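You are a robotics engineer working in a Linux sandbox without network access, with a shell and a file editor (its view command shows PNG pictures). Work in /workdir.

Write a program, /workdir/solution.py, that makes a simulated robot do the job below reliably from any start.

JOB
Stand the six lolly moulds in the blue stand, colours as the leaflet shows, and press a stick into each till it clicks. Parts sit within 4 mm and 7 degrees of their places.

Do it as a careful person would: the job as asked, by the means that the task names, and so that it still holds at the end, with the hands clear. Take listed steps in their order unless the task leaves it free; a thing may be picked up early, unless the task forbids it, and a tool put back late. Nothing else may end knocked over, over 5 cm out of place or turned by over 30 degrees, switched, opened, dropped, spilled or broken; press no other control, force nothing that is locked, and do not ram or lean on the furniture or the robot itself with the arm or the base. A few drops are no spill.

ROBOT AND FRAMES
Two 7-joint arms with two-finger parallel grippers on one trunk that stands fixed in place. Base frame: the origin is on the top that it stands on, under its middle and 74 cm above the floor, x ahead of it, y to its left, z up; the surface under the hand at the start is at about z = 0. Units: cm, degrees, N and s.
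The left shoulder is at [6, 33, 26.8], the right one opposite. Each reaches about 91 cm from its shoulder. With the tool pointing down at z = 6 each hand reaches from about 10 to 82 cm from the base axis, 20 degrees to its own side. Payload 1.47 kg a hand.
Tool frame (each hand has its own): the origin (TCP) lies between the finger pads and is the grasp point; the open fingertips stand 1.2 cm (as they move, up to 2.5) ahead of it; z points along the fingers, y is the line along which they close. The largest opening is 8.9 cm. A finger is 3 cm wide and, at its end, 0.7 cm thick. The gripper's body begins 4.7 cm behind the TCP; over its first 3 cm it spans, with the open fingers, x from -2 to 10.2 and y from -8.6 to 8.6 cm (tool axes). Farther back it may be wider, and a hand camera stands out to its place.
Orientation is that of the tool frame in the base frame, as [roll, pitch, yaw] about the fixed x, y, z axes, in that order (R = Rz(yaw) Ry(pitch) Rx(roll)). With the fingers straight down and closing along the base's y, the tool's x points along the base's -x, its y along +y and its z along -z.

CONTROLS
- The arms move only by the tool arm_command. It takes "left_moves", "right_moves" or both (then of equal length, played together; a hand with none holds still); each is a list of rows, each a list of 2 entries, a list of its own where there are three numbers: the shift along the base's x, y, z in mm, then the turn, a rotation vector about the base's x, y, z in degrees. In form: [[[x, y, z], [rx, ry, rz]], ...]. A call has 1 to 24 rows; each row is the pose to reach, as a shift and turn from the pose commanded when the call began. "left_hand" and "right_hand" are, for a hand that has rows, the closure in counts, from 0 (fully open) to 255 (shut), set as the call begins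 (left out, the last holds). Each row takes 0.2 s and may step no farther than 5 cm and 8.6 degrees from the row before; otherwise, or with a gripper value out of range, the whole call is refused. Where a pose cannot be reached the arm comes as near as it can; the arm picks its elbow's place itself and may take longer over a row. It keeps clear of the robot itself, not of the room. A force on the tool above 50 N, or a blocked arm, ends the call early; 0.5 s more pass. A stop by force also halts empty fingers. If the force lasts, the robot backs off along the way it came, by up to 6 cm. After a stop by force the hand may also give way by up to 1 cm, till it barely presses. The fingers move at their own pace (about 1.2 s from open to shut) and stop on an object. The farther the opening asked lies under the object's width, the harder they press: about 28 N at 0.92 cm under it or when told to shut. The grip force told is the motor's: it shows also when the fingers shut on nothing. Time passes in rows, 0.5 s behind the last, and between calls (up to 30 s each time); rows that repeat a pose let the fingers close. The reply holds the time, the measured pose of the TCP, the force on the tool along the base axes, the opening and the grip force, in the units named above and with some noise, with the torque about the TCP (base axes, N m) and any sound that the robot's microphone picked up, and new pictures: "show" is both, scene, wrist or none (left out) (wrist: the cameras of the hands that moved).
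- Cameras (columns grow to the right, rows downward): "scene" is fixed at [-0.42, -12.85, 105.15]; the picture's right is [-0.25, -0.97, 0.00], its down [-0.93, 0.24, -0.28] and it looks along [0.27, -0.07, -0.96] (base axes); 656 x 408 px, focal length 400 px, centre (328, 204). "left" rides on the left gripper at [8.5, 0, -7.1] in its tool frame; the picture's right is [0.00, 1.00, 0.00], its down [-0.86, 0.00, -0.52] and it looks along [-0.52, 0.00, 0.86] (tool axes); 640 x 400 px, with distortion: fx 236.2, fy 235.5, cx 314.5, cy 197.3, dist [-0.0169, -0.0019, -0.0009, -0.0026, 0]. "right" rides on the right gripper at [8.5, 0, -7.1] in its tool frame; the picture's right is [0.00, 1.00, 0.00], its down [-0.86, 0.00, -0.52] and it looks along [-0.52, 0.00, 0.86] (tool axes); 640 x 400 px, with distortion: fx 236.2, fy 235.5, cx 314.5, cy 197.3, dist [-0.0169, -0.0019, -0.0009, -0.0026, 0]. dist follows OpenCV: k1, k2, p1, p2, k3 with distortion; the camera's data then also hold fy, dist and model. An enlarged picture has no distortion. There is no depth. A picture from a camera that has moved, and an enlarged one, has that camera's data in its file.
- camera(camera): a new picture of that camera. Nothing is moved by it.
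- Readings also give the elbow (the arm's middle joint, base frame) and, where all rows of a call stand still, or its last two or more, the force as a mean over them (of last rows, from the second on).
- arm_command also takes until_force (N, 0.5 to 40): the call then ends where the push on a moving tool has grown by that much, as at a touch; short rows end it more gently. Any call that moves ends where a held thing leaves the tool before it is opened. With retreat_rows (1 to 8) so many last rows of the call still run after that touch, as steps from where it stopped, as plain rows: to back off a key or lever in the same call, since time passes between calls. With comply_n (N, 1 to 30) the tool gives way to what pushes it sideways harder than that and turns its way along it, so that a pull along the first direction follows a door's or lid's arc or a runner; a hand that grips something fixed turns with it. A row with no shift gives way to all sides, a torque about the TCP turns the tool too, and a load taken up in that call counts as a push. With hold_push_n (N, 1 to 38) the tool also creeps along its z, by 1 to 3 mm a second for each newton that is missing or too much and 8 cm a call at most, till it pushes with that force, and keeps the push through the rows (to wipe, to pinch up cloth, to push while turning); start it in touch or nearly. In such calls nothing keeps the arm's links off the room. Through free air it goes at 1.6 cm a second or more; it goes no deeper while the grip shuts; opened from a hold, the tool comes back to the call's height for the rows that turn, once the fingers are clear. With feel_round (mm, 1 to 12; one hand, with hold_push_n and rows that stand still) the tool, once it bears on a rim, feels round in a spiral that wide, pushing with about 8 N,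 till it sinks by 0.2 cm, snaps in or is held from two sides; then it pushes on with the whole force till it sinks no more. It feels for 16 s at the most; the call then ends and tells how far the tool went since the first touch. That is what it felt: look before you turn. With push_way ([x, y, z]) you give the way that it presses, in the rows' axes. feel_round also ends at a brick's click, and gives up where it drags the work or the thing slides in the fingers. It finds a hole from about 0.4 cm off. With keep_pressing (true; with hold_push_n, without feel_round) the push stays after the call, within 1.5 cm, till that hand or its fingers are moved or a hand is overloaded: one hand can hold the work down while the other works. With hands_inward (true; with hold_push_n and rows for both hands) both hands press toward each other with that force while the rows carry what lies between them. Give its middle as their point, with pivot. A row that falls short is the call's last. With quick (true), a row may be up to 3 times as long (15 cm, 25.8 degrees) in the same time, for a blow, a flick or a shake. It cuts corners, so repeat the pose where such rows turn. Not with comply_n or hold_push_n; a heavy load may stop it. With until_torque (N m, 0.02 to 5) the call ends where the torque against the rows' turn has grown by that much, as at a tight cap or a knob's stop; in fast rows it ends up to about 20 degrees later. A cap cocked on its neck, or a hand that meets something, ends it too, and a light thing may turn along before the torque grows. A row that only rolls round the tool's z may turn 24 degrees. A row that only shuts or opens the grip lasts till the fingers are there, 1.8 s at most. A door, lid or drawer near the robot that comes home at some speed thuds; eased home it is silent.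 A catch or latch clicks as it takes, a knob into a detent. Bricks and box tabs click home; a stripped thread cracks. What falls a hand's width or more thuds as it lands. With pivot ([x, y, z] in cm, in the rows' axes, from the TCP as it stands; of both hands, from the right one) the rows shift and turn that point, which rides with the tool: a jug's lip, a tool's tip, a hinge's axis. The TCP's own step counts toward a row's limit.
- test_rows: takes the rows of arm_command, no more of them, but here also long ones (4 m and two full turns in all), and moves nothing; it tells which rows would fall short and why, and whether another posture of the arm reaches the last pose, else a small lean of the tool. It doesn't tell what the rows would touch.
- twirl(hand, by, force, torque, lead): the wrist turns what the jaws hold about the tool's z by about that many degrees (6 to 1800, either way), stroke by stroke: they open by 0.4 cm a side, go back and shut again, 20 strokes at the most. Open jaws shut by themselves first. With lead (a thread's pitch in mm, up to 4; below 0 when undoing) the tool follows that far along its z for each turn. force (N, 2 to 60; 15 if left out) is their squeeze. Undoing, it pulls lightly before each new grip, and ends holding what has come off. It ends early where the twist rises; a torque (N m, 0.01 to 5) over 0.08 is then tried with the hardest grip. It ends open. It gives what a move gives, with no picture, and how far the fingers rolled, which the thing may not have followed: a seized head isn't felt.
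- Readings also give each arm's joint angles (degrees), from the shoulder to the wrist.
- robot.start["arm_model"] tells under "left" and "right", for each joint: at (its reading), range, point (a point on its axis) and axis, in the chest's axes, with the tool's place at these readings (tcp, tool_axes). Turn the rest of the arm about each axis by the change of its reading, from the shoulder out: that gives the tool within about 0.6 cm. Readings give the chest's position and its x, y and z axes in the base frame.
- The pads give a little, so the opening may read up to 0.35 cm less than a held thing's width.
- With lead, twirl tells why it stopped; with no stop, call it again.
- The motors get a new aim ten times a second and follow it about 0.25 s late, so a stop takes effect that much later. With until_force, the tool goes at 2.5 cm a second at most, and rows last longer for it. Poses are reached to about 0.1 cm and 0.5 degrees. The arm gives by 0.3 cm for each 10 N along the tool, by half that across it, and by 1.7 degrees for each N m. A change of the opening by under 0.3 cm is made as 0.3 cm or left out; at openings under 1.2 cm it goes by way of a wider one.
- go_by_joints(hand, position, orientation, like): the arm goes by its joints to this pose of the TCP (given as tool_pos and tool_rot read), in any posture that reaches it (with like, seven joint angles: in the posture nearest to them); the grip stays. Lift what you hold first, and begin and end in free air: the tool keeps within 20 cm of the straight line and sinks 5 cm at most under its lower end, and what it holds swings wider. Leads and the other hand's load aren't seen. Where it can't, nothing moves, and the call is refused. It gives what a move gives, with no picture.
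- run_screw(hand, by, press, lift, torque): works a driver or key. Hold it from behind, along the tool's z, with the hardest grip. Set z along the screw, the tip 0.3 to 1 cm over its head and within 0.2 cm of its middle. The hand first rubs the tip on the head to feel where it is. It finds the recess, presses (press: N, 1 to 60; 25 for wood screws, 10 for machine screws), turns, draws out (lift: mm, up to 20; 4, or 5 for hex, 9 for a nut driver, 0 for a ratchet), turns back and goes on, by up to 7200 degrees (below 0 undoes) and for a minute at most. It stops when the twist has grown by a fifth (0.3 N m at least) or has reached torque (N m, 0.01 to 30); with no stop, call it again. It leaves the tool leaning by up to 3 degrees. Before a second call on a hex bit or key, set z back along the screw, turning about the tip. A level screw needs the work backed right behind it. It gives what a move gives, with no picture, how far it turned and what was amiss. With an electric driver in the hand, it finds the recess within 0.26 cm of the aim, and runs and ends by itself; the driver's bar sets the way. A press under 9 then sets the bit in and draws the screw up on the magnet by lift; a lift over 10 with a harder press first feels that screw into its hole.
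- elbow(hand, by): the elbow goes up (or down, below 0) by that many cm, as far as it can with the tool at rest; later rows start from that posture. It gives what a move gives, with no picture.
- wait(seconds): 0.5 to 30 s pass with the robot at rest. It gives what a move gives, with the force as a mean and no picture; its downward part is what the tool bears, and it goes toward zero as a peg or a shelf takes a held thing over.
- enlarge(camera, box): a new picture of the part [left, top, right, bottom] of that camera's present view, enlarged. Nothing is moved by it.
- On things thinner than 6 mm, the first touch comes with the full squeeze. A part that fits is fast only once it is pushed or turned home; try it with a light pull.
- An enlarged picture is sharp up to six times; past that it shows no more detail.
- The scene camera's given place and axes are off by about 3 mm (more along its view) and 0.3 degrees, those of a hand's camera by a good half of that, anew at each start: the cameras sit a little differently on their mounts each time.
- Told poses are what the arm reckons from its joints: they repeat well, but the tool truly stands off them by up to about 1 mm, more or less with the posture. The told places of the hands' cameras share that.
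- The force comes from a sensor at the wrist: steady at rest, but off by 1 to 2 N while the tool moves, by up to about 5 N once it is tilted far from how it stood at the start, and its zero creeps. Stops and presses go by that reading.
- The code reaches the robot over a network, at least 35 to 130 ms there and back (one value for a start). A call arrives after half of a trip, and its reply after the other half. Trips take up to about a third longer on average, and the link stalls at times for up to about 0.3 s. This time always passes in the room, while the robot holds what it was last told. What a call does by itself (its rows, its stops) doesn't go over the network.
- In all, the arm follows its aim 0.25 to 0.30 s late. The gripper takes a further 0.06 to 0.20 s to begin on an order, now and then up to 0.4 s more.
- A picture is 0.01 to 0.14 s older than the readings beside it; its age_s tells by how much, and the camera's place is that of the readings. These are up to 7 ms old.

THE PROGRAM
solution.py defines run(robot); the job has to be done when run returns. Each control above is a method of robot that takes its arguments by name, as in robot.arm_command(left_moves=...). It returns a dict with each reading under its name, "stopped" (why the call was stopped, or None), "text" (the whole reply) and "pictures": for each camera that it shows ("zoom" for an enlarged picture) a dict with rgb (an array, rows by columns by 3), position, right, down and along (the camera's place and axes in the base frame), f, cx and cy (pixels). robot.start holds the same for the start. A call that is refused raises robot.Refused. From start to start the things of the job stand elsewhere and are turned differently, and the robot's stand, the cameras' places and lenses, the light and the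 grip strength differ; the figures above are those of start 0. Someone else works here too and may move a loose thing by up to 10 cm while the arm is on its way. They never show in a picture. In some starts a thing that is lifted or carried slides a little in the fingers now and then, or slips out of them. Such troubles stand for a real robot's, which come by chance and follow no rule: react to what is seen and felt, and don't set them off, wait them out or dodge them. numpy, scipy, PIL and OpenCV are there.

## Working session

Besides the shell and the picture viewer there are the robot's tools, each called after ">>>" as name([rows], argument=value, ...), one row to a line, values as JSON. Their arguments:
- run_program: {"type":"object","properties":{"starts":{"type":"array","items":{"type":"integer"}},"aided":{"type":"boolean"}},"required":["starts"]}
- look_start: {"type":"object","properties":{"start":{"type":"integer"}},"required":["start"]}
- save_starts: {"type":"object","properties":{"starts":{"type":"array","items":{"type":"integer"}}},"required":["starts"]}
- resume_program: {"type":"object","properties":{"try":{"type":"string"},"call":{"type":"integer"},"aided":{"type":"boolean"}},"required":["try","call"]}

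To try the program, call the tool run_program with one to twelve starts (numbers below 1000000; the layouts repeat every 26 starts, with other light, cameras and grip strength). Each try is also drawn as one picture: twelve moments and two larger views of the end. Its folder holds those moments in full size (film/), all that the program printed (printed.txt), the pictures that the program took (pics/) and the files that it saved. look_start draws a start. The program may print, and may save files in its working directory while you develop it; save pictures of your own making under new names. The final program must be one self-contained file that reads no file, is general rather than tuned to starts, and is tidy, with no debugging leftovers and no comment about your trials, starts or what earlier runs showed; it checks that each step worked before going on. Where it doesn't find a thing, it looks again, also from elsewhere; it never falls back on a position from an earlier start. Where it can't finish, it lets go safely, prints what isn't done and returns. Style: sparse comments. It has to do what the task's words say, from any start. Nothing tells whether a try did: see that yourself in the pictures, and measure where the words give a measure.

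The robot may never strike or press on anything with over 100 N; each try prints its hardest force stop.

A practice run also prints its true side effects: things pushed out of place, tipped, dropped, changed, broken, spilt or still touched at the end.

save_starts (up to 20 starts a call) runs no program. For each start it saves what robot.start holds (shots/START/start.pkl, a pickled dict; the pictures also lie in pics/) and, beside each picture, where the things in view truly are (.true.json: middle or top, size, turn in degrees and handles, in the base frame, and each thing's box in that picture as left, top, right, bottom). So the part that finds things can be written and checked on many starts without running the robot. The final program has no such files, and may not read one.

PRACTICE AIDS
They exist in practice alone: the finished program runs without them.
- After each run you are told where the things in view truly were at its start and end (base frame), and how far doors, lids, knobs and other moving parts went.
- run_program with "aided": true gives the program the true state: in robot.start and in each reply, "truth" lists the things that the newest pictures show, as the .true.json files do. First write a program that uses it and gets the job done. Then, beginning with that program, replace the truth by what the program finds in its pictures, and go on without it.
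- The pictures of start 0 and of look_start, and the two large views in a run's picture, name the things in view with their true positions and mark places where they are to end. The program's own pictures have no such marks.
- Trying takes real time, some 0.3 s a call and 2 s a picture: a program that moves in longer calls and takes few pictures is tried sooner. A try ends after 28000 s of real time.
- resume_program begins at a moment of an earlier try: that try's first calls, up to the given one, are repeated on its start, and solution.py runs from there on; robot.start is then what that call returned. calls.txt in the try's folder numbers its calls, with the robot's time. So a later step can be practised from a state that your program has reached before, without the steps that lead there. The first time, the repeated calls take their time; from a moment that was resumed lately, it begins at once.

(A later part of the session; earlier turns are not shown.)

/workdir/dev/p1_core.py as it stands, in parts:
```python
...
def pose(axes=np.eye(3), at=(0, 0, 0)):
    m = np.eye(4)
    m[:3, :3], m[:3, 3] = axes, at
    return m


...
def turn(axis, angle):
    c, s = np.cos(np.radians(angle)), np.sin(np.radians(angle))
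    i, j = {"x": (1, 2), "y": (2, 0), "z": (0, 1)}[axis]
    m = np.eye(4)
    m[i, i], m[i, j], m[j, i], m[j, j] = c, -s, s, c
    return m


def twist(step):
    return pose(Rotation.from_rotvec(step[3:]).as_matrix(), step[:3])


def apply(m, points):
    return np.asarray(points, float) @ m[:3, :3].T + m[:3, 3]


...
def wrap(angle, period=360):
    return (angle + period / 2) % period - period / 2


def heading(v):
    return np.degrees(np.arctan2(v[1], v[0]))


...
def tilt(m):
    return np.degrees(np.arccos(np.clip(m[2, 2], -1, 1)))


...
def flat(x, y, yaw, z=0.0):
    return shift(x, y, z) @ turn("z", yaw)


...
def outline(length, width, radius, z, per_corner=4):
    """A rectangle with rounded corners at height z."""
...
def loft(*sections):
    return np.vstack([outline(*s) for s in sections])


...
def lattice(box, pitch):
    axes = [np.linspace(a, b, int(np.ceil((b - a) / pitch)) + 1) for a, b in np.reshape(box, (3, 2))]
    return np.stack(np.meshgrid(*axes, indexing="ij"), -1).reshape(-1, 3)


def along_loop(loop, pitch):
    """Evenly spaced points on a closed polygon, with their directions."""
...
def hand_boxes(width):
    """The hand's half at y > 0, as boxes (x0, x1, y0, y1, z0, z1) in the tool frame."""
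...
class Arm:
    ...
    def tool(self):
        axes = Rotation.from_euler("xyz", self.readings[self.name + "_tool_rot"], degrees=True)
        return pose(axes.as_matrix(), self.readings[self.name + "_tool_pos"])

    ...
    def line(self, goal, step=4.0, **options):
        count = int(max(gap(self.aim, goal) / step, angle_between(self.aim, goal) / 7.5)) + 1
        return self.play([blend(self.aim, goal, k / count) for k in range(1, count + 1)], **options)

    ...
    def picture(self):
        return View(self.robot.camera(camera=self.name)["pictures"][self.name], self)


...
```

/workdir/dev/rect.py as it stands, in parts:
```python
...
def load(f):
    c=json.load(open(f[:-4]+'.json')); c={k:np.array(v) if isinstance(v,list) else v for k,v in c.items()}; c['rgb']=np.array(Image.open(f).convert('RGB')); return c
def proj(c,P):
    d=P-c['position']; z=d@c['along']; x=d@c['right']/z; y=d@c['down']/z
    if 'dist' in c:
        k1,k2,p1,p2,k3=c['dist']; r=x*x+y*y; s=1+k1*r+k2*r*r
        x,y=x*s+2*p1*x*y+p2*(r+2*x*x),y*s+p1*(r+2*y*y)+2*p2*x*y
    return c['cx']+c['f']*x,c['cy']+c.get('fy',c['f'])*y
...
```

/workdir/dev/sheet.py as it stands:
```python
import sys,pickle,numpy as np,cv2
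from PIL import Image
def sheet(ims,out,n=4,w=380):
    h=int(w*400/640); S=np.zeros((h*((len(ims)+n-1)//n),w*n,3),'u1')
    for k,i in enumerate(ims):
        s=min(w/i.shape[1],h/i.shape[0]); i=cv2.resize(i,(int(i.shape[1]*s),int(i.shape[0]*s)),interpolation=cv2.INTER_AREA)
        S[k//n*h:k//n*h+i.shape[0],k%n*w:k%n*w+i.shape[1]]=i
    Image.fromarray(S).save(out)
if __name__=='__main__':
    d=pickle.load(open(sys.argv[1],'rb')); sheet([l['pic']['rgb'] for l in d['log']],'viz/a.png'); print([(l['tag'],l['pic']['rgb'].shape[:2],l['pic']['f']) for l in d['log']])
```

```bash
cd /workdir && sed -n '/^def blend/,/^def run/p' solution.py; cat dev/base0.py; python dev/sheet.py runs/009_start0/data.pkl; python -c "
import pickle
d=pickle.load(open('runs/009_start0/data.pkl','rb'))
for t in d['truth']: print(t)
print(d['log'][0]['pic'].keys())
"
```

```text
def blend(a, b, t):
    way = Rotation.from_matrix(b[:3, :3] @ a[:3, :3].T).as_rotvec()
    return pose(Rotation.from_rotvec(way * t).as_matrix() @ a[:3, :3], a[:3, 3] + (b[:3, 3] - a[:3, 3]) * t)

import pickle
LOG=[]
def snap(arm,tag,box=None):
    r=arm.robot.enlarge(camera=arm.name,box=box) if box else arm.robot.camera(camera=arm.name)
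    p=list(r['pictures'].values())[0]
    LOG.append(dict(tag=tag,hand=arm.name,pic=p,tool=arm.tool,width=arm.width))
    for t in r.get('truth',[]): TR[(t['name'],round(t['centre'][0]),round(t['centre'][1]))]=t
TR={}
def zoom(arm,tag,pts):
    c=apply(inv(arm.tool),pts)-[8.5,0,-7.1]; z=c@[-.517,0,.856]; u=314.5+236*c[:,1]/z; v=197+236*(c@[-.856,0,-.517])/z
    snap(arm,tag,[int(max(0,u.min())),int(max(0,v.min())),int(min(640,u.max())),int(min(400,v.max()))])
def lookpose(pt,dist,yaw,lean):
    cam=np.array(pt)+dist*(np.sin(np.radians(lean))*ray(yaw)+[0,0,np.cos(np.radians(lean))])
    return pose(at=cam)@turn('z',yaw)@turn('y',lean-17)@DOWN@shift(-8.5,0,7.1)
def run(robot):
import numpy as np, pickle
from scipy.spatial.transform import Rotation as Rot, Slerp
SH={'left':np.array([6,33.]),'right':np.array([6,-33.])}
def Rz(a): return Rot.from_euler('z',a,degrees=True).as_matrix()
def Ry(a): return Rot.from_euler('y',a,degrees=True).as_matrix()
def Rx(a): return Rot.from_euler('x',a,degrees=True).as_matrix()
def down(yaw): return Rz(yaw)@np.diag([1.,-1,-1])
def wrap(a,p=360): return (a+p/2)%p-p/2
class B:
    def __init__(s,robot): s.r=robot; s.st=dict(robot.start); s.log=[]
    def up(s,r):
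        s.st.update(r); return r
    def pose(s,h): return np.array(s.st[h+'_tool_pos'],float),Rot.from_euler('xyz',s.st[h+'_tool_rot'],degrees=True).as_matrix()
    def az(s,h,p): d=np.array(p[:2])-SH[h]; return np.degrees(np.arctan2(d[1],d[0]))
    def play(s,h,poses,grip=None,**kw):
        for i in range(0,len(poses),20):
            p0,R0=s.pose(h)
            rows=[[((p-p0)*10).tolist(),Rot.from_matrix(R@R0.T).as_rotvec(degrees=True).tolist()] for p,R in poses[i:i+20]]
            a={h+'_moves':rows}
            if grip is not None: a[h+'_hand']=int(grip)
            r=s.up(s.r.arm_command(**a,**kw))
            if r['stopped']: print('STOP',r['stopped']); return r
        return r
    def line(s,h,p,R=None,grip=None,step=4.,**kw):
        p0,R0=s.pose(h); p=np.array(p,float)
        if R is None: R=R0
        rv=Rot.from_matrix(R@R0.T).as_rotvec()
        n=int(max(np.linalg.norm(p-p0)/step,np.degrees(np.linalg.norm(rv))/7.5))+1
        return s.play(h,[(p0+(p-p0)*t,Rot.from_rotvec(rv*t).as_matrix()@R0) for t in np.arange(1,n+1)/n],grip,**kw)
    def goto(s,h,p,yaw,tilt=0,grip=None):
        p0,R0=s.pose(h); p=np.array(p,float)
        y0=np.degrees(np.arctan2(-R0[0,1],R0[1,1]))+180
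        t0=np.degrees(np.arcsin(R0[2,0]))
        a0,a1=s.az(h,p0),s.az(h,p); r0,r1=np.linalg.norm(p0[:2]-SH[h]),np.linalg.norm(p[:2]-SH[h])
        y0=a0+wrap(y0-a0); y1=a1+wrap(yaw-a1)
        n=int(max(np.hypot(np.hypot(np.radians(a1-a0)*max(r0,r1),r1-r0),p[2]-p0[2])/4,np.hypot(y1-y0,tilt-t0)/7.5))+1
        P=[]
        for t in np.arange(1,n+1)/n:
            a=np.radians(a0+(a1-a0)*t); r=r0+(r1-r0)*t
            P.append((np.array([*(SH[h]+r*np.array([np.cos(a),np.sin(a)])),p0[2]+(p[2]-p0[2])*t]),down(y0+(y1-y0)*t)@Ry(-(t0+(tilt-t0)*t))))
        return s.play(h,P,grip)
    def grip(s,h,g,n=1):
        p,R=s.pose(h); return s.play(h,[(p,R)]*n,g)
    def show(s,h,tag=''):
        print(tag,h,s.st[h+'_tool_pos'],s.st[h+'_tool_rot'],'w',s.st[h+'_width'],'ff',s.st[h+'_finger_force'],'F',s.st[h+'_contact_force'],'q',s.st[h+'_joint angles'])
    def zoom(s,h,pt,rad):
        p,R=s.pose(h); c=R.T@(np.array(pt)-p)-[8.5,0,-7.1]
        z=c@[-.517,0,.856]; u=314.5+236*c[1]/z; v=197+236*(c@[-.856,0,-.517])/z; k=236*rad/z
        k=max(k,34)
        box=[int(max(0,u-1.6*k)),int(max(0,v-k)),int(min(640,u+1.6*k)),int(min(400,v+k))]
        return s.r.enlarge(camera=h,box=box)
def cnt(w): return int(np.clip(round((8.95-w)/8.95*255),0,255))
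def T(R,p):
    M=np.eye(4); M[:3,:3]=R; M[:3,3]=p; return M
inv=np.linalg.inv
def unit(v): v=np.array(v,float); return v/np.linalg.norm(v)
def frame(x,z):
    z=unit(z); y=unit(np.cross(z,x)); return np.column_stack([np.cross(y,z),y,z])
def swing_twist(R):
    z=R[:,2]; ax=np.cross([0,0,-1],z); n=np.linalg.norm(ax)
    sw=ax/max(n,1e-9)*np.arctan2(n,-z[2]); x=Rot.from_rotvec(-sw).apply(R[:,0])
    return sw,np.degrees(np.arctan2(x[1],x[0]))
def go(s,h,M,grip=None):
    p0,R0=s.pose(h); p,R=M[:3,3],M[:3,:3]
    s0,y0=swing_twist(R0); s1,y1=swing_twist(R)
    a0,a1=s.az(h,p0),s.az(h,p); r0,r1=np.linalg.norm(p0[:2]-SH[h]),np.linalg.norm(p[:2]-SH[h])
    y0=a0+wrap(y0-a0); y1=a1+wrap(y1-a1)
    n=int(max(np.hypot(np.hypot(np.radians(a1-a0)*max(r0,r1),r1-r0),p[2]-p0[2])/4,(abs(y1-y0)+np.degrees(np.linalg.norm(s1-s0)))/7.5))+1
    P=[]
    for t in np.arange(1,n+1)/n:
        a=np.radians(a0+(a1-a0)*t); r=r0+(r1-r0)*t
        P.append((np.array([*(SH[h]+r*np.array([np.cos(a),np.sin(a)])),p0[2]+(p[2]-p0[2])*t]),Rot.from_rotvec(s0+(s1-s0)*t).as_matrix()@down(y0+(y1-y0)*t)))
    return s.play(h,P,grip)
B.go=go
def ln(s,h,M,**k): return s.line(h,M[:3,3],M[:3,:3],**k)
B.ln=ln
def tr(x,y,z): return T(np.eye(3),[x,y,z])
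def vee(GL,GR,at):
    zl,zr=GL[:3,2],GR[:3,2]
    A=frame(zr-zl,zl+zr); W=frame([0,1,0],[0,0,-1]); R=W@A.T
    return T(R,np.array(at)-R@(GL[:3,3]+GR[:3,3])/2)
[('fingers', (397, 640), 347.2), ('fingers', (397, 640), 347.2), ('far', (400, 640), 236.2), ('far', (400, 640), 236.2), ('far', (400, 640), 236.2), ('far', (400, 640), 236.2), ('far', (400, 640), 236.2), ('far', (400, 640), 236.2), ('leaflet', (397, 640), 365.9), ('moulds', (397, 640), 393.1), ('moulds', (397, 640), 372.6), ('moulds', (397, 640), 361.0), ('stand', (397, 640), 517.7), ('sticks', (397, 640), 405.0), ('sticks', (397, 640), 338.6), ('sticks', (397, 640), 378.8), ('sticks', (397, 640), 385.5)]
{'name': 'lolly stand', 'centre': [27.8, -29.0, 1.8], 'size': [22.4, 14.0, 3.6], 'yaw': -90.0, 'tilt': 0, 'foot_top_z': [0.0, 3.6]}
{'name': 'carrot lolly mould', 'centre': [32.2, -3.3, 4.5], 'size': [4.4, 3.1, 8.0], 'yaw': -91.0, 'tilt': 0, 'foot_top_z': [0.5, 8.5]}
{'name': 'mango lolly mould', 'centre': [32.0, -10.8, 4.5], 'size': [4.4, 3.1, 8.0], 'yaw': -91.0, 'tilt': 0, 'foot_top_z': [0.5, 8.5]}
{'name': 'berry lolly mould', 'centre': [32.3, 4.2, 4.5], 'size': [4.4, 3.1, 8.0], 'yaw': -91.0, 'tilt': 0, 'foot_top_z': [0.5, 8.5]}
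{'name': 'carrot lolly mould', 'centre': [11.7, 3.8, 4.0], 'size': [4.4, 3.1, 8.0], 'yaw': 87.0, 'tilt': 0, 'foot_top_z': [0.0, 8.0]}
{'name': 'mango lolly mould', 'centre': [10.2, -5.4, 4.0], 'size': [4.4, 3.1, 8.0], 'yaw': -54.0, 'tilt': 0, 'foot_top_z': [0.0, 8.0]}
{'name': 'berry lolly mould', 'centre': [21.0, 6.2, 4.5], 'size': [4.4, 3.1, 8.0], 'yaw': -42.0, 'tilt': 0, 'foot_top_z': [0.5, 8.5]}
{'name': 'lolly stick', 'centre': [29.5, -47.9, 2.6], 'size': [5.0, 3.7, 10.2], 'yaw': -100.0, 'tilt': 109, 'foot_top_z': [-0.8, 6.1]}
{'name': 'lolly stick', 'centre': [25.9, -54.6, 2.6], 'size': [5.0, 3.7, 10.2], 'yaw': 168.0, 'tilt': 109, 'foot_top_z': [-0.8, 6.1]}
{'name': 'lolly stick', 'centre': [28.0, -64.9, 6.0], 'size': [5.0, 3.7, 10.2], 'yaw': -102.0, 'tilt': 0, 'foot_top_z': [0.9, 11.1]}
{'name': 'lolly stick', 'centre': [11.1, -51.1, 2.1], 'size': [5.0, 3.7, 10.2], 'yaw': -93.0, 'tilt': 109, 'foot_top_z': [-1.3, 5.6]}
{'name': 'lolly stick', 'centre': [19.7, -55.6, 6.0], 'size': [5.0, 3.7, 10.2], 'yaw': -102.0, 'tilt': 0, 'foot_top_z': [0.9, 11.1]}
{'name': 'lolly stick', 'centre': [18.2, -62.9, 6.0], 'size': [5.0, 3.7, 10.2], 'yaw': -102.0, 'tilt': 0, 'foot_top_z': [0.9, 11.1]}
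{'name': 'white mould tray', 'centre': [27.2, -3.2, 0.7], 'size': [25.0, 22.0, 1.3], 'yaw': -91.0, 'tilt': 0, 'foot_top_z': [0.0, 1.3]}
{'name': 'smoothie lollies leaflet', 'centre': [50.3, -26.3, 13.3], 'size': [42.0, 19.3, 26.5], 'yaw': -90.0, 'tilt': 0, 'foot_top_z': [0.0, 26.5]}
{'name': 'white stick tray', 'centre': [24.6, -56.6, 3.1], 'size': [25.0, 22.0, 6.2], 'yaw': -102.0, 'tilt': 0, 'foot_top_z': [0.0, 6.2]}
dict_keys(['position', 'right', 'down', 'along', 'f', 'cx', 'cy', 'age_s', 'rgb'])
```

View /workdir/viz/a.png

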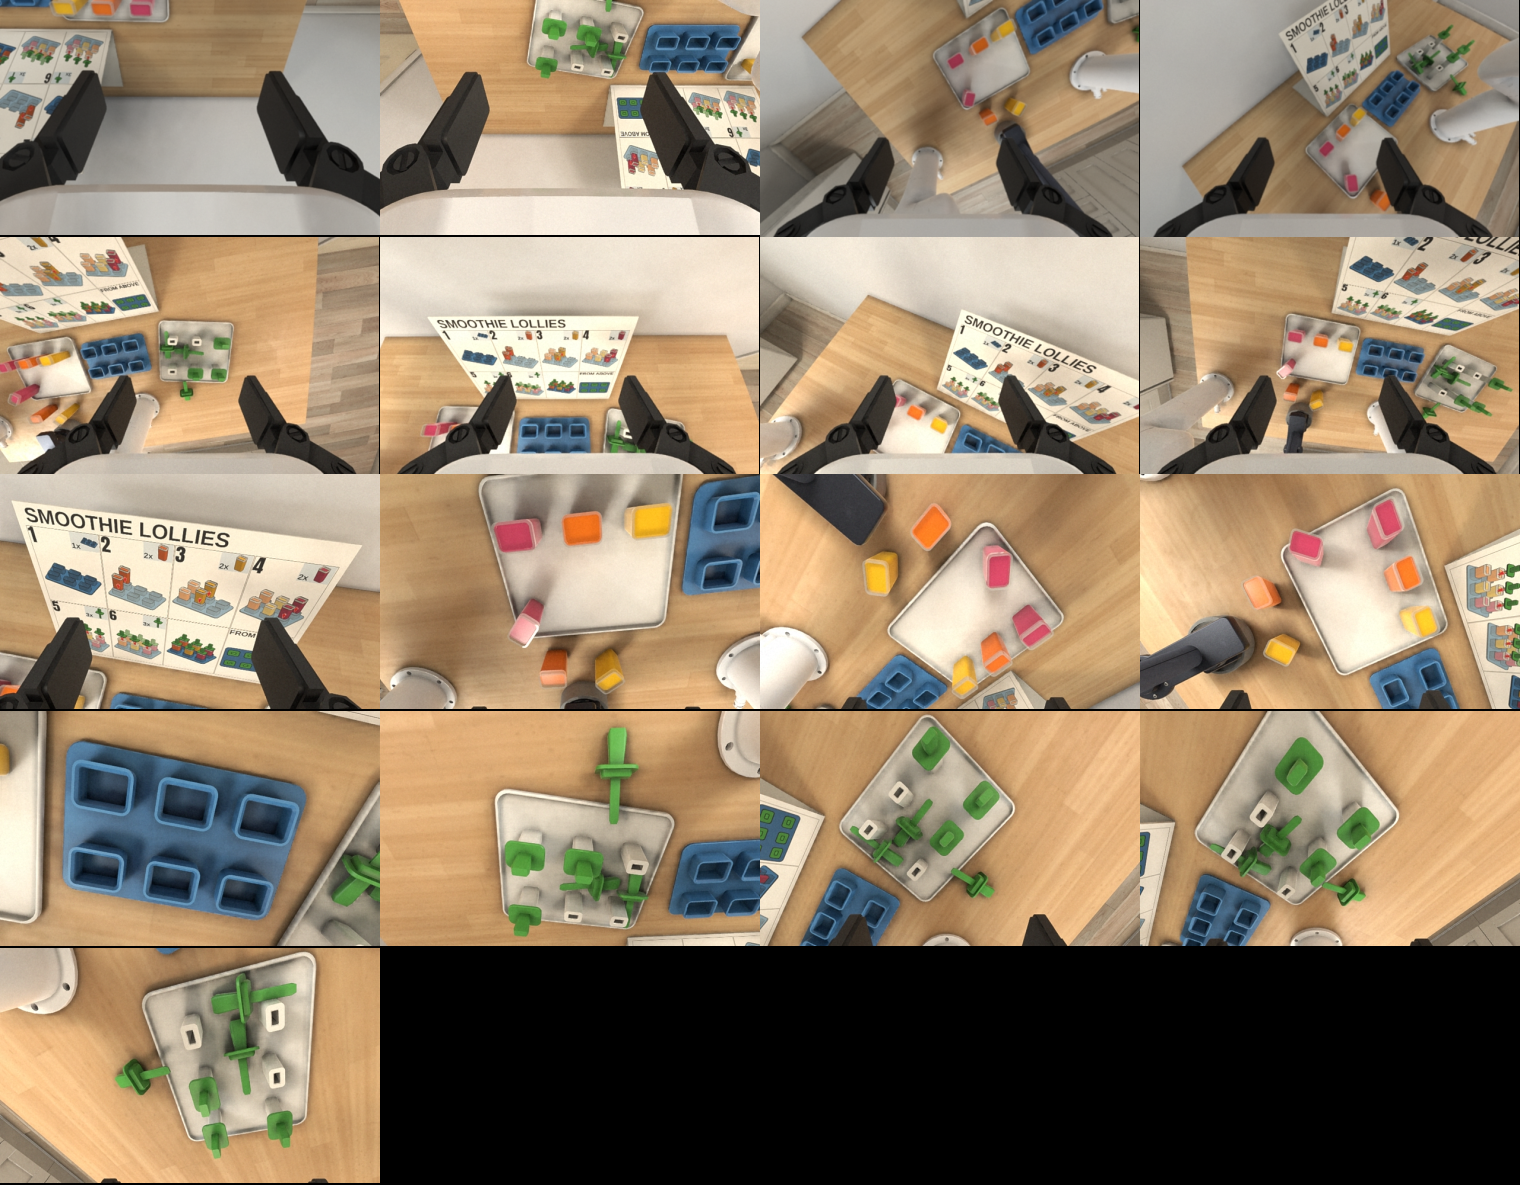

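```bash
cd /workdir && python -c "
import pickle,sys,glob
sys.path.insert(0,'dev')
from sheet import sheet
d=pickle.load(open('runs/009_start28/data.pkl','rb'))
sheet([l['pic']['rgb'] for l in d['log'] if l['tag'] in('mast','moulds')][:6],'viz/a.png',3,500)
ims=[]
for f in sorted(glob.glob('runs/009_*/data.pkl')+glob.glob('runs/010_*/data.pkl')):
    d=pickle.load(open(f,'rb')); ims+= [l['pic']['rgb'] for l in d['log'] if l['tag']=='leaflet']
sheet(ims,'viz/b.png',5,310)
"
```

```text
(no output)
```

View /workdir/viz/a.png

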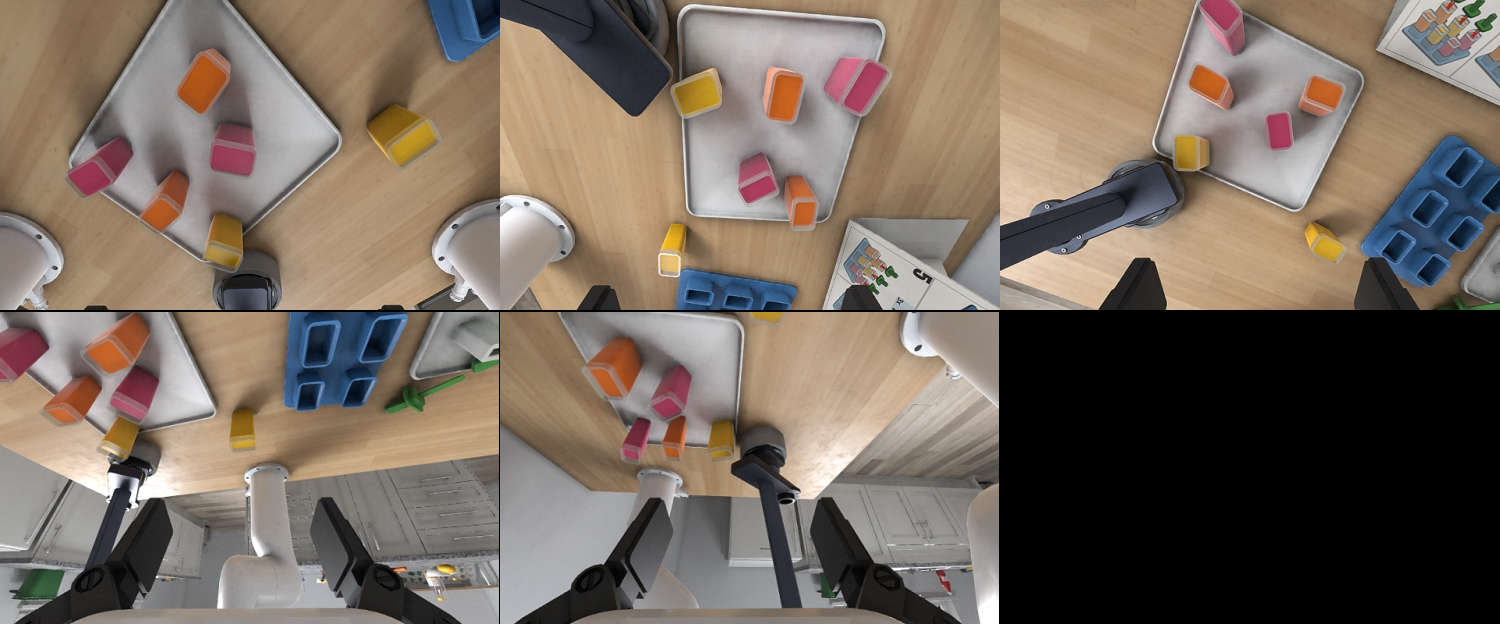

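View /workdir/viz/b.png

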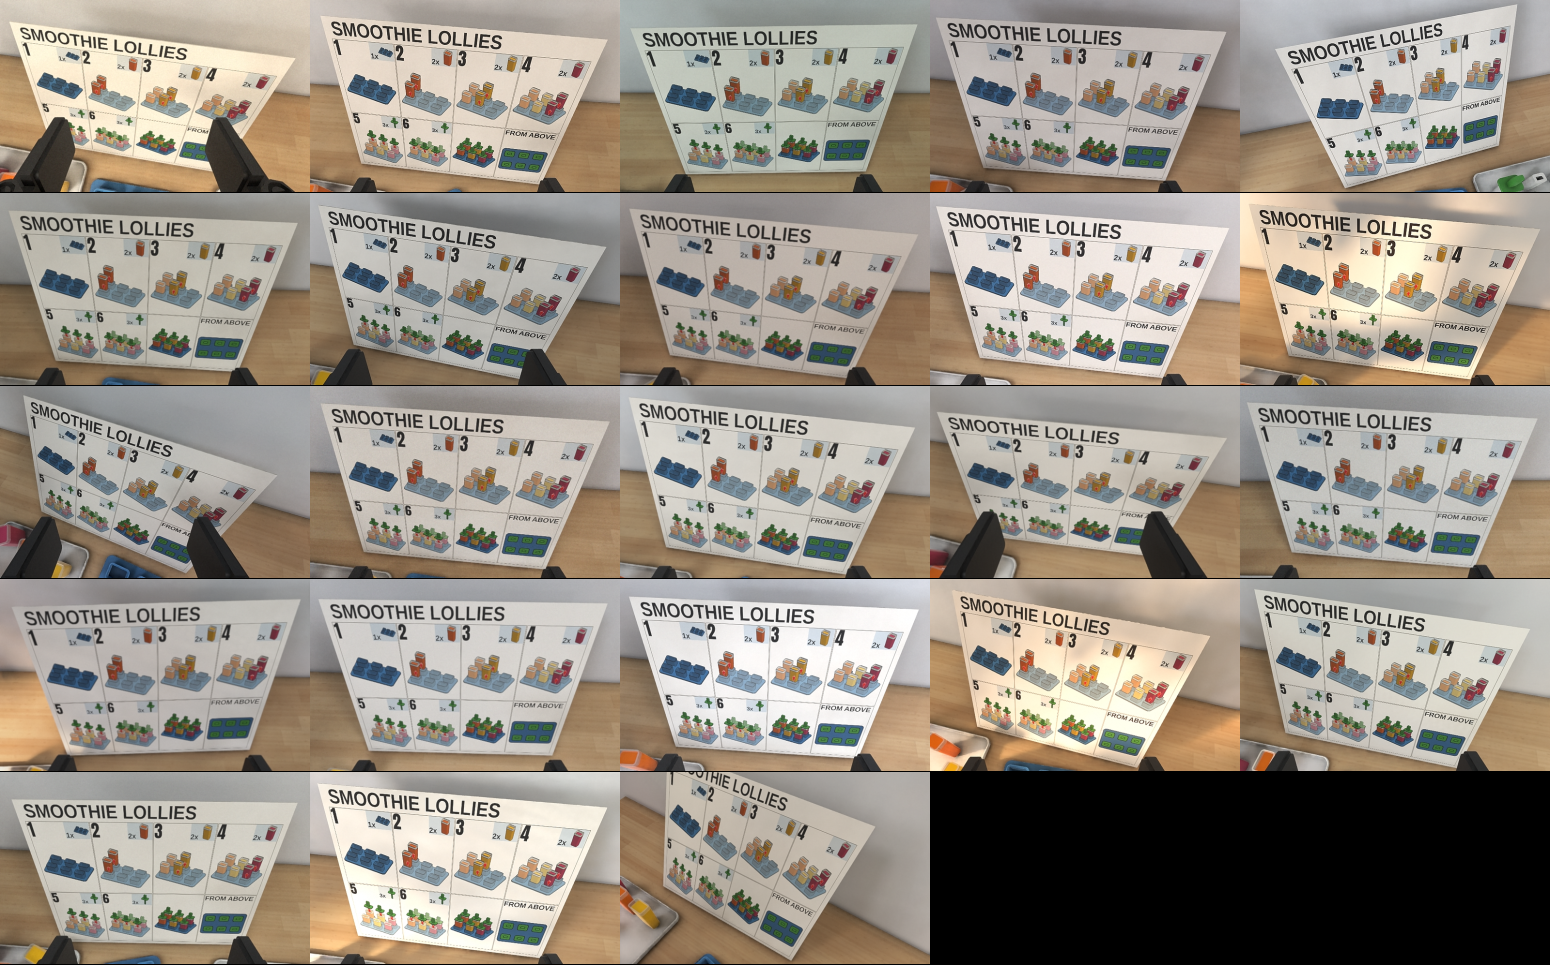

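```bash
cd /workdir && cat > dev/data.py <<'EOF'
import pickle,glob,re,sys,numpy as np,cv2
sys.path.insert(0,'/workdir/dev')
FILES={int(re.search(r'start(\d+)',f).group(1)):f for f in sorted(glob.glob('/workdir/runs/009_*/data.pkl')+glob.glob('/workdir/runs/010_*/data.pkl'))}
def undist(p):
    p=dict(p)
    for k in ('position','right','down','along'): p[k]=np.array(p[k],float)
    if 'dist' in p and p['dist'] is not None:
        K=np.array([[p['f'],0,p['cx']-.5],[0,p['fy'],p['cy']-.5],[0,0,1]]); K2=K.copy(); K2[1,1]=p['f']
        p['rgb']=cv2.undistort(p['rgb'],K,np.array(p['dist']),None,K2)[:345]
        del p['dist'],p['fy']
    return p
def get(s):
    d=pickle.load(open(FILES[s],'rb'))
    for l in d['log']: l['pic']=undist(l['pic'])
    return d
def named(d,n): return [t for t in d['truth'] if n in t['name']]
EOF
cat > /tmp/c.py <<'EOF'
import sys; sys.path.insert(0,'/workdir/dev')
from data import *
from rect import proj
import matplotlib; 
EOF
python -c "import matplotlib; print(matplotlib.__version__)"
cat > /tmp/c.py <<'EOF'
import sys; sys.path.insert(0,'/workdir/dev')
from data import *
from rect import proj
from PIL import Image
im=np.full((800,1000,3),255,'u1')
def put(c,col,r=2):
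    l=np.log(np.array(c,float)+8); rg,gb=l[0]-l[1],l[1]-l[2]
    cv2.circle(im,(int(450+300*rg),int(520-230*gb)),r,col,-1)
for v in np.arange(-1.5,2.1,.5):
    cv2.line(im,(int(450+300*v),0),(int(450+300*v),800),(200,200,200)); cv2.line(im,(0,int(520-230*v)),(1000,int(520-230*v)),(200,200,200))
    cv2.putText(im,'%g'%v,(int(450+300*v),795),0,.5,(0,0,0)); cv2.putText(im,'%g'%v,(0,int(520-230*v)),0,.5,(0,0,0))
rng=np.random.default_rng(0)
for s in FILES:
    d=get(s)
    for l in d['log']:
        if l['tag'] not in('moulds','sticks','stand'): continue
        p=l['pic']; b=cv2.blur(p['rgb'],(3,3))
        def at(P):
            u,v=proj(p,np.array(P,float))
            if 2<u<638 and 2<v<340: return b[int(v),int(u)]
        for t in d['truth']:
            n=t['name']; c=np.array(t['centre'])
            col={'car':(255,110,0),'man':(200,190,0),'ber':(220,0,120)}.get(n[:3])
            if col and l['tag']=='moulds':
                x=at(c+[0,0,3.8]); 
                if x is not None: put(x,col)
            if n=='lolly stick' and l['tag']=='sticks':
                x=at(c+[0,0,0 if t['tilt']>20 else 3.5])
                if x is not None: put(x,(0,170,0))
            if n=='lolly stand' and l['tag']=='stand':
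                for k in range(8): put(at(c+rng.uniform(-4,4,3)*[1,1,0]),(0,0,255))
        if l['tag']!='stand':
          for k in range(25):
            put(b[rng.integers(340),rng.integers(640)],(90,90,90),1)
Image.fromarray(im).save('/workdir/viz/a.png')
EOF
python /tmp/c.py
```

```text
Traceback (most recent call last):
  File "<string>", line 1, in <module>
    import matplotlib; print(matplotlib.__version__)
    ^^^^^^^^^^^^^^^^^
ModuleNotFoundError: No module named 'matplotlib'
```

View /workdir/viz/a.png

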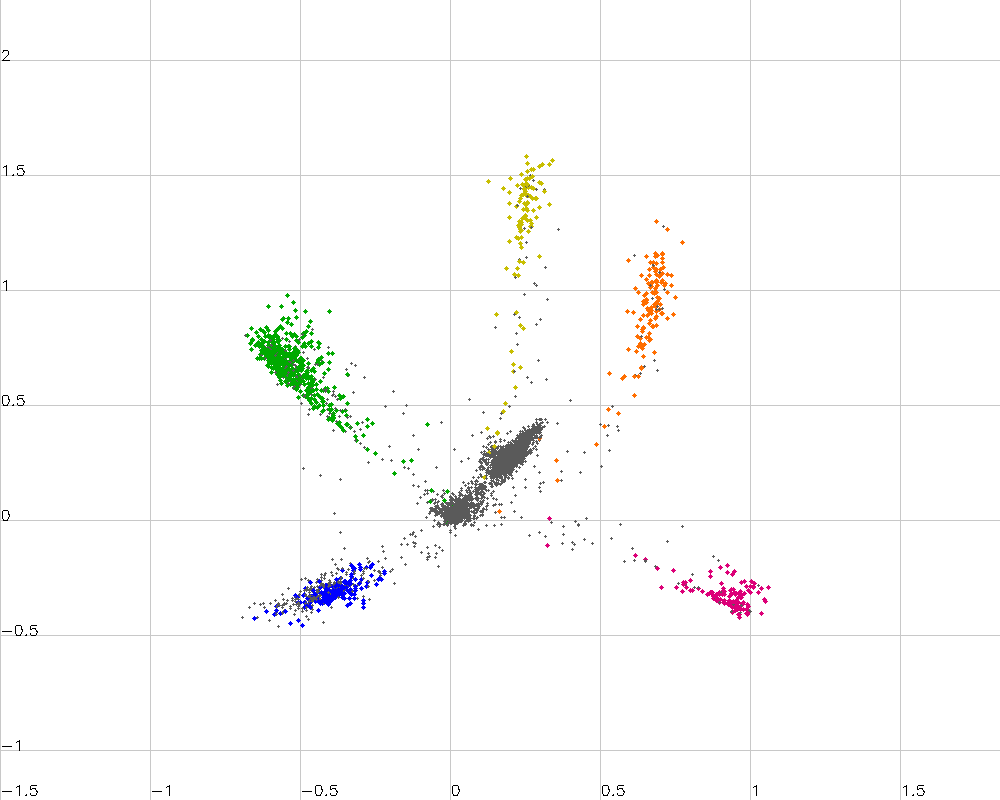

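```bash
cd /workdir && cat > dev/p2_see.py <<'EOF'


# ---------------------------------------------------------------- seeing

LENS = np.array([8.5, 0.0, -7.1])


def ramp(value, low, high):
    return np.clip((value - low) / (high - low), 0, 1)


def sample(image, uv):
    line = np.float32(uv).reshape(-1, 2)
    sheet = np.resize(line, (len(line) // 256 + 1, 256, 2))
    values = cv2.remap(image, sheet, None, cv2.INTER_LINEAR, borderMode=cv2.BORDER_REPLICATE)
    return values.reshape(-1, *image.shape[2:])[:len(line)].reshape(*uv.shape[:-1], *image.shape[2:])


class View:
    """A picture from a hand's camera, with maps of its colours."""

    def __init__(self, picture, tool, width, mount_error=np.zeros(3)):
        self.rgb = np.float32(picture["rgb"])
        self.size = np.array(self.rgb.shape[1::-1])
        self.focal = picture["f"]
        self.centre = np.array([picture["cx"], picture["cy"]]) - 0.5
        self.eye = picture["position"] + tool[:3, :3] @ mount_error
        self.axes = np.column_stack([picture[k] for k in ("right", "down", "along")])
        self.fingers = Hand(tool, width, parts=6)
        log = np.log(cv2.GaussianBlur(self.rgb, (0, 0), 0.7) + 8)
        self.chroma = log[..., :2] - log[..., 1:]
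        red, yellow = self.chroma[..., 0], self.chroma[..., 1]
        self.maps = {
            "green": ramp(np.minimum(-red, yellow), 0.06, 0.22),
            "blue": ramp(np.minimum(-red, -yellow), 0.04, 0.16),
            "cool": ramp(-red, 0.1, 0.25),
            "fruit": ramp(np.maximum(red - 0.36, np.minimum(red, yellow / 2 - 0.28)), 0, 0.12),
            "pale": ramp(np.abs(red) + np.abs(yellow), 0.6, 0.1) * ramp(log[..., 1], 3.8, 4.4)}

    def project(self, points):
        local = (points - self.eye) @ self.axes
        return self.focal * local[..., :2] / np.maximum(local[..., 2:], 1e-3) + self.centre

    def scale(self, points):
        """Pixels per cm at these points."""
        return self.focal / np.maximum((points - self.eye) @ self.axes[:, 2], 1.0)

    def at(self, image, points):
        return sample(image, self.project(points))

    def sees(self, points, things=(), slack=0.4):
        uv = self.project(points)
        seen = ((uv > 1) & (uv < self.size - 2)).all(-1) & ((points - self.eye) @ self.axes[:, 2] > 1)
        seen[seen] = ~self.fingers.hides(self.eye, points[seen], 0.0)
        for thing in things:
            seen[seen] = ~thing.hides(self.eye, points[seen], slack)
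        return seen

    def paint(self, hulls, canvas=None):
        canvas = np.zeros(self.size[::-1], np.uint8) if canvas is None else canvas
        for points in hulls:
            if ((points - self.eye) @ self.axes[:, 2]).min() > 0.5:
                cv2.fillConvexPoly(canvas, cv2.convexHull(np.int32(8 * self.project(points) + 4)), 1, shift=3)
        return canvas


def match(views, colour, templates, area, pitch, yaws, things=(), count=1, apart=3.0, enough=2):
    """Slides weighted point templates over the area. Returns the best (score, template's index, pose)."""
    reach = int(max(norm(p[:, :2], axis=1).max() for p, _ in templates) / pitch) + 2
    xs, ys = (np.arange(a - reach * pitch, b + reach * pitch, pitch) for a, b in np.reshape(area, (2, 2)))
    nx, ny = len(xs) - 2 * reach, len(ys) - 2 * reach
    layers = {}
    for level in {round(z / pitch) for p, _ in templates for z in p[:, 2]}:
        points = np.stack(np.meshgrid(xs, ys, level * pitch, indexing="ij"), -1).reshape(-1, 3)
        seen = np.array([v.sees(points, things) for v in views])
        value = np.array([v.at(v.maps[colour], points) for v in views])
        mean = (value * seen).sum(0) / np.maximum(seen.sum(0), enough)
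        layers[level] = np.float32(mean ** 2).reshape(len(xs), len(ys))
    found = []
    for index, (points, weights) in enumerate(templates):
        for yaw in yaws:
            score = np.zeros((nx, ny), np.float32)
            cells = np.rint(apply(turn("z", yaw), points) / pitch).astype(int) + (reach, reach, 0)
            for (i, j, level), weight in zip(cells, np.float32(weights)):
                score += weight * layers[level][i:i + nx, j:j + ny]
            for _ in range(count):
                i, j = np.unravel_index(score.argmax(), score.shape)
                found.append((float(score[i, j]), index, flat(xs[i + reach], ys[j + reach], yaw)))
                r = int(apart / pitch)
                score[max(i - r, 0):i + r + 1, max(j - r, 0):j + r + 1] = -9
    return sorted(found, key=lambda f: -f[0])


def contrast(inside, outside):
    """A template that scores 1 where the colour fills the inside and is missing outside."""
    weights = np.r_[np.full(len(inside), 1 / len(inside)), np.full(len(outside), -1 / max(len(outside), 1))]
    return np.vstack([inside, np.reshape(outside, (-1, 3))]), weights


def edge_offsets(thing, view, things, reach):
    """Points on a thing's edges, their normals, and how far off and how clear the picture's edges are."""
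    points, ways = thing.edges(view)
    seen = view.sees(points, things)
    points, ways = points[seen], ways[seen]
    normals = np.cross(ways, points - view.eye)
    normals /= np.maximum(norm(normals, axis=1, keepdims=True), 1e-9)
    pixel = 1 / view.scale(points)[:, None]
    reach = np.maximum(reach, 1.3 * pixel)
    steps = np.linspace(-2, 2, 33) * reach

    def across(image, half):
        return [view.at(image, points[:, None] + normals[:, None] * (steps + d)[..., None]) for d in (-half, half)]

    inner, outer = across(view.rgb, np.maximum(0.8 * pixel, reach / 8))
    strength = norm(inner - outer, axis=-1) / (norm(inner + outer, axis=-1) / 2 + 60)
    if thing.outlined:
        inner, outer = across(view.maps[thing.outlined], np.maximum(2 * pixel, reach / 4))
        strength *= np.maximum(inner - outer, 0)
    peaks = np.zeros_like(strength)
    middle = strength[:, 1:-1]
    peaks[:, 1:-1] = middle * (middle >= strength[:, :-2]) * (middle >= strength[:, 2:])
    clear = peaks / (peaks + 0.06) * np.exp(-0.5 * (steps / reach) ** 2)
    best = np.arange(len(points)), clear.argmax(1)
    return points, normals, steps[best], clear[best]


def refine(thing, views, things, spread, reaches=(0.4, 0.3, 0.2, 0.12, 0.08, 0.08), axes=np.eye(3)):
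    """Pulls a thing's edges onto those in the pictures. Returns how well they then agree, from 0 to 1.

    The spread tells how far the pose may be off along and about the axes.
    """
    both = np.kron(np.eye(2), axes)
    prior = both @ np.diag(np.r_[spread[:3], np.radians(spread[3:])] ** -2.0) @ both.T
    moved, clarity = np.zeros(6), 0.0
    for reach in reaches:
        found = [edge_offsets(thing, view, things, reach) for view in views]
        points, normals, offsets, clear = map(np.concatenate, zip(*found))
        if len(points) < 12:
            return 0.0
        centre = thing.pose[:3, 3]
        rows = np.hstack([normals, np.cross(points - centre, normals)])
        step = np.zeros(6)
        for _ in range(4):
            weights = clear / (1 + ((offsets - rows @ step) / (0.7 * reach)) ** 2) / 0.2 ** 2
            step = np.linalg.solve(rows.T * weights @ rows + prior, rows.T * weights @ offsets - prior @ moved)
        thing.pose = pose(at=centre) @ twist(step) @ pose(at=-centre) @ thing.pose
        moved += step
        clarity = clear.mean()
    return clarity
EOF
cat > dev/p3_things.py <<'EOF'


# ---------------------------------------------------------------- the things

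def slab(length, width, low, high, x=0.0, y=0.0):
    return x - length / 2, x + length / 2, y - width / 2, y + width / 2, low, high


def ring(length, width, z, pitch):
    return along_loop(outline(length, width, 0.01, z), pitch)[0]


class Thing:
    """Boxes give its bulk, loops its sharp edges and hulls the convex parts of its outline."""

    boxes, loops, hulls = [], [], []
    outlined = None
    pitch = 0.5

    def __init__(self, place):
        self.pose = place

    @cached_property
    def skin(self):
        faces = []
        for box in self.boxes:
            points = lattice(box, self.pitch)
            faces.append(points[(np.abs(points[:, :, None] - np.reshape(box, (3, 2))) < 1e-6).any((1, 2))])
        return np.vstack(faces)

    @property
    def cloud(self):
        return apply(self.pose, self.skin)

    def distance(self, points):
        local, boxes = apply(inv(self.pose), points)[:, None], np.array(self.boxes)
        beyond = np.maximum(boxes[:, ::2] - local, local - boxes[:, 1::2])
        return (norm(np.maximum(beyond, 0), axis=2) + np.minimum(beyond.max(2), 0)).min(1)

    def hides(self, eye, points, slack):
        back = inv(self.pose)
        eye, rays = apply(back, eye), np.float32((points - eye) @ back[:3, :3].T).T + np.float32(1e-7)
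        end = 1 - slack / norm(rays, axis=0)
        hidden = np.zeros(len(points), bool)
        for box in self.boxes:
            low, high = (np.float32(np.array(box[k::2]) - eye)[:, None] / rays for k in (0, 1))
            enter, leave = np.minimum(low, high).max(0), np.maximum(low, high).min(0)
            hidden |= (enter < leave) & (enter < end) & (enter > 0)
        return hidden

    def solids(self):
        return [apply(self.pose, h) for h in self.hulls or map(corners, self.boxes)]

    def edges(self, view):
        """Points on its edges and their directions; an outline runs with its inside on the right."""
        found = [along_loop(apply(self.pose, loop), self.pitch) for loop in self.loops]
        parts = [(h, view.project(h)) for h in (apply(self.pose, h) for h in self.hulls)]
        rims = [cv2.convexHull(np.float32(uv), returnPoints=False)[:, 0] for _, uv in parts]
        for k, (hull, _) in enumerate(parts):
            points, ways = along_loop(hull[rims[k]], 0.3)
            keep = np.ones(len(points), bool)
            for other, (_, uv) in enumerate(parts):
                if other != k:
                    keep &= ~within(uv[rims[other]], view.project(points))
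            found.append((points[keep], ways[keep]))
        return map(np.concatenate, zip(*found))


def within(polygon, uv):
    sides = np.roll(polygon, -1, 0) - polygon
    offset = uv[:, None] - polygon
    return (sides[:, 0] * offset[..., 1] - sides[:, 1] * offset[..., 0] > -norm(sides, axis=1)).all(1)


class Hand(Thing):
    pitch = 0.8

    def __init__(self, place, width, parts=None):
        super().__init__(place)
        half = hand_boxes(width)[:parts]
        self.boxes = [*half, *half[:, [0, 1, 3, 2, 4, 5]] * (1, 1, -1, -1, 1, 1)]


class Stand(Thing):
    sockets = [(x, y) for x in (-7.2, 0, 7.2) for y in (3.6, -3.6)]
    seat = 0.8
    boxes = [slab(22.4, 14, 0, 0.5)] + [slab(5.1, 3.8, 0.5, 3.6, *s) for s in sockets]
    loops = [outline(22.4, 14, 1.4, 0.4)] + [outline(*size, 3.6) + (*s, 0) for s in sockets
                                            for size in ((5.15, 3.85, 0.7), (4.65, 3.35, 0.5))]
    template = contrast(np.vstack([lattice(slab(20.4, 12, 0, 0), 3), ring(18.6, 10.2, 3, 3)]), ring(25.4, 17, 0, 2))


class Tray(Thing):
    floor = 0.5
    boxes = [slab(0.6, 22, 0, 1.3, x=x) for x in (-12.2, 12.2)] + [slab(25, 0.6, 0, 1.3, y=y) for y in (-10.7, 10.7)]
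    loops = [outline(25, 22, 1.2, 1.2)]
    template = contrast(ring(22.6, 19.6, 1, 1.5), ring(27.4, 24.4, 1, 1.5))


class StickTray(Tray):
    posts = [(x, y) for x in (-7.5, 0, 7.5) for y in (5, -5)]
    boxes = Tray.boxes + [slab(2.8, 2.1, 0.5, 6.2, *p) for p in posts]
    loops = Tray.loops + [outline(*size, 6.2) + (*p, 0) for p in posts for size in ((2.8, 2.1, 0.5), (1.5, 0.85, 0.05))]


class Mould(Thing):
    """Its origin is under its foot."""

    boxes = [slab(4.4, 3.1, 4, 8), slab(4.1, 2.8, 0, 4)]
    loops = [outline(4.4, 3.1, 0.6, 8), outline(3.7, 2.4, 0.35, 8)]
    hulls = [loft((3.8, 2.5, 0.5, 0), (4.4, 3.1, 0.6, 8))]
    pitch = 0.3
    template = contrast(np.vstack([lattice(slab(2.6, 1.2, 7.5, 7.5), 0.7), lattice(slab(2, 1, 3, 6), 1.5)]),
                        np.vstack([ring(6, 4.7, 7.5, 1), ring(6, 4.7, 7.5, 1) * (0, 0, 1.6)]))


class Stick(Thing):
    """Its origin is under the flange, with z towards the handle."""

    boxes = [slab(2.2, 1.2, 0.4, 4.25), slab(5, 3.7, 0, 0.4), slab(3.6, 2.3, -0.7, 0), slab(1.15, 0.3, -5.95, -0.7)]
    hulls = [loft((1.6, 1.2, 0.3, 0.4), (2.2, 1.2, 0.3, 3.4), (2.1, 1.2, 0.3, 3.9), (1.6, 0.9, 0.3, 4.25)),
             loft((5, 3.7, 0.8, 0), (5, 3.7, 0.8, 0.4)),
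             loft((3.6, 2.3, 0.35, 0), (3.6, 2.3, 0.35, -0.35), (3.25, 1.95, 0.3, -0.7)),
             loft((1.15, 0.3, 0.02, -0.7), (1.15, 0.3, 0.02, -5.5), (0.7, 0.3, 0.02, -5.95))]
    outlined = "green"
    pitch = 0.35
EOF
cat > dev/lib.py <<'EOF'
import glob,sys,os
sys.path.insert(0,'/workdir/dev')
for _f in sorted(glob.glob('/workdir/dev/p[0-9]*.py')):
    exec(compile(open(_f).read(),_f,'exec'))
from data import *
from sheet import sheet
from PIL import Image
import time
def views(d,*tags): return [View(l['pic'],l['tool'],l['width']) for l in d['log'] if l['tag'] in tags]
def draw(v,things,occ=(),k=1,col=(255,0,0)):
    im=cv2.resize(np.uint8(v.rgb),None,fx=k,fy=k,interpolation=cv2.INTER_CUBIC)
    for t in things:
        p,_=t.edges(v); p=p[v.sees(p,occ)]
        for u in (v.project(p)+.5)*k-.5: cv2.circle(im,tuple(np.int32(np.rint(u*8))),6,col,-1,shift=3)
    return im
def crop(v,im,pt,r,k=1):
    u=(v.project(np.array(pt))+.5)*k; r=r*v.scale(np.array(pt))*k
    return cv2.getRectSubPix(im,(int(3.2*r),int(2*r)),tuple(map(float,u)))
def xyyaw(m): return np.round([*m[:3,3],heading(m[:3,0]),tilt(m)],2)
np.set_printoptions(precision=2,suppress=True,linewidth=160)
EOF
cat > /tmp/t1.py <<'EOF'
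exec(open('/workdir/dev/lib.py').read())
ims=[]
for s in FILES:
    d=get(s); t0=time.time(); far=views(d,'far')
    r=match(far,'blue',[Stand.template],(5,75,-75,55),1.0,range(0,180,6))
    t=named(d,'stand')[0]; S=Stand(r[0][2]); e0=S.pose[:2,3]-t['centre'][:2]; t1=time.time()
    v=views(d,'stand')
    q=refine(S,v,[S],(2,2,.3,.5,.5,8),reaches=(.8,.6,.4,.3,.2,.12,.08,.08))
    e=S.pose[:3,3]-[*t['centre'][:2],0]
    print(s,'%.2f'%r[0][0],e0,'%.0f'%wrap(heading(r[0][2][:,0])-t['yaw'],180),'q %.2f'%q,e,'%.1f'%wrap(heading(S.pose[:,0])-t['yaw'],180),'tilt %.1f'%tilt(S.pose),'%.1f %.1f'%(t1-t0,time.time()-t1))
    if len(ims)<2: ims.append(draw(v[0],[S],[S],2))
sheet(ims,'viz/a.png',2,780)
EOF
python /tmp/t1.py
```

```text
0 0.95 [0.2 0. ] 0 q 0.69 [-0.   -0.17 -0.07] 0.1 tilt 0.1 0.2 0.1
1 0.91 [0.7 0.3] 2 q 0.60 [ 0.38  0.11 -0.02] 0.2 tilt 0.1 0.2 0.0
10 0.97 [0.6 0.2] -2 q 0.59 [ 0.16  0.12 -0.18] -0.2 tilt 0.1 0.2 0.0
11 0.90 [-0.3 -0.4] 0 q 0.60 [-0.04  0.18  0.24] -0.2 tilt 0.1 0.2 0.0
28 0.95 [0.4 0.5] 0 q 0.70 [0.02 0.16 0.33] -0.1 tilt 0.1 0.2 0.0
3 0.91 [-0.4  0.5] 1 q 0.69 [ 0.03  0.1  -0.1 ] -0.0 tilt 0.1 0.2 0.0
4 0.95 [-0.1 -0.5] -5 q 0.58 [-0.04 -0.14  0.06] -1.1 tilt 0.2 0.2 0.0
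5 0.98 [ 0.2 -0.3] 0 q 0.51 [-0.09 -0.24 -0.38] 0.5 tilt 0.2 0.2 0.0
6 0.98 [0.1 0.1] 1 q 0.61 [-0.05  0.16  0.13] -0.0 tilt 0.6 0.2 0.0
7 0.96 [-0.1 -0.5] -5 q 0.68 [ 0.16 -0.18  0.29] -0.3 tilt 0.1 0.2 0.0
8 0.94 [0.1 0.1] 4 q 0.57 [ 0.05 -0.1   0.22] 0.5 tilt 0.3 0.2 0.0
9 0.95 [-0.4 -0.5] 4 q 0.60 [-0.12 -0.2   0.33] 0.2 tilt 0.2 0.2 0.0
12 0.94 [0.1 0.3] 1 q 0.71 [-0.06 -0.04  0.11] 0.2 tilt 0.1 0.2 0.0
14 0.93 [-0.1 -0.1] -5 q 0.53 [ 0.03 -0.01  0.24] -1.4 tilt 0.1 0.2 0.0
16 0.95 [ 0.1 -0.4] -3 q 0.70 [-0.04  0.07  0.2 ] 0.1 tilt 0.1 0.2 0.0
17 0.91 [ 0. -1.] 2 q 0.55 [ 0.18 -0.28  0.11] 0.2 tilt 0.1 0.2 0.0
18 0.97 [0.6 0.5] 2 q 0.53 [ 0.22  0.23 -0.31] -0.1 tilt 0.1 0.2 0.0
19 0.97 [ 0.1 -0.4] 0 q 0.66 [ 0.07 -0.02  0.08] 0.4 tilt 0.1 0.2 0.0
21 0.92 [-0.4  0.4] -1 q 0.63 [-0.29  0.13  0.14] -0.3 tilt 0.3 0.2 0.0
22 1.00 [0.2 0. ] 0 q 0.58 [-0.06  0.09 -0.15] 0.0 tilt 0.5 0.2 0.0
23 0.91 [-0.5 -0.4] -1 q 0.71 [-0.19 -0.07 -0.19] -0.1 tilt 0.0 0.2 0.0
25 0.98 [ 0.3 -0.4] -3 q 0.53 [ 0.07 -0.17  0.02] -0.7 tilt 0.1 0.2 0.0
39 0.93 [0.1 0.5] -3 q 0.58 [-0.13  0.11  0.18] -0.1 tilt 0.3 0.2 0.0
```

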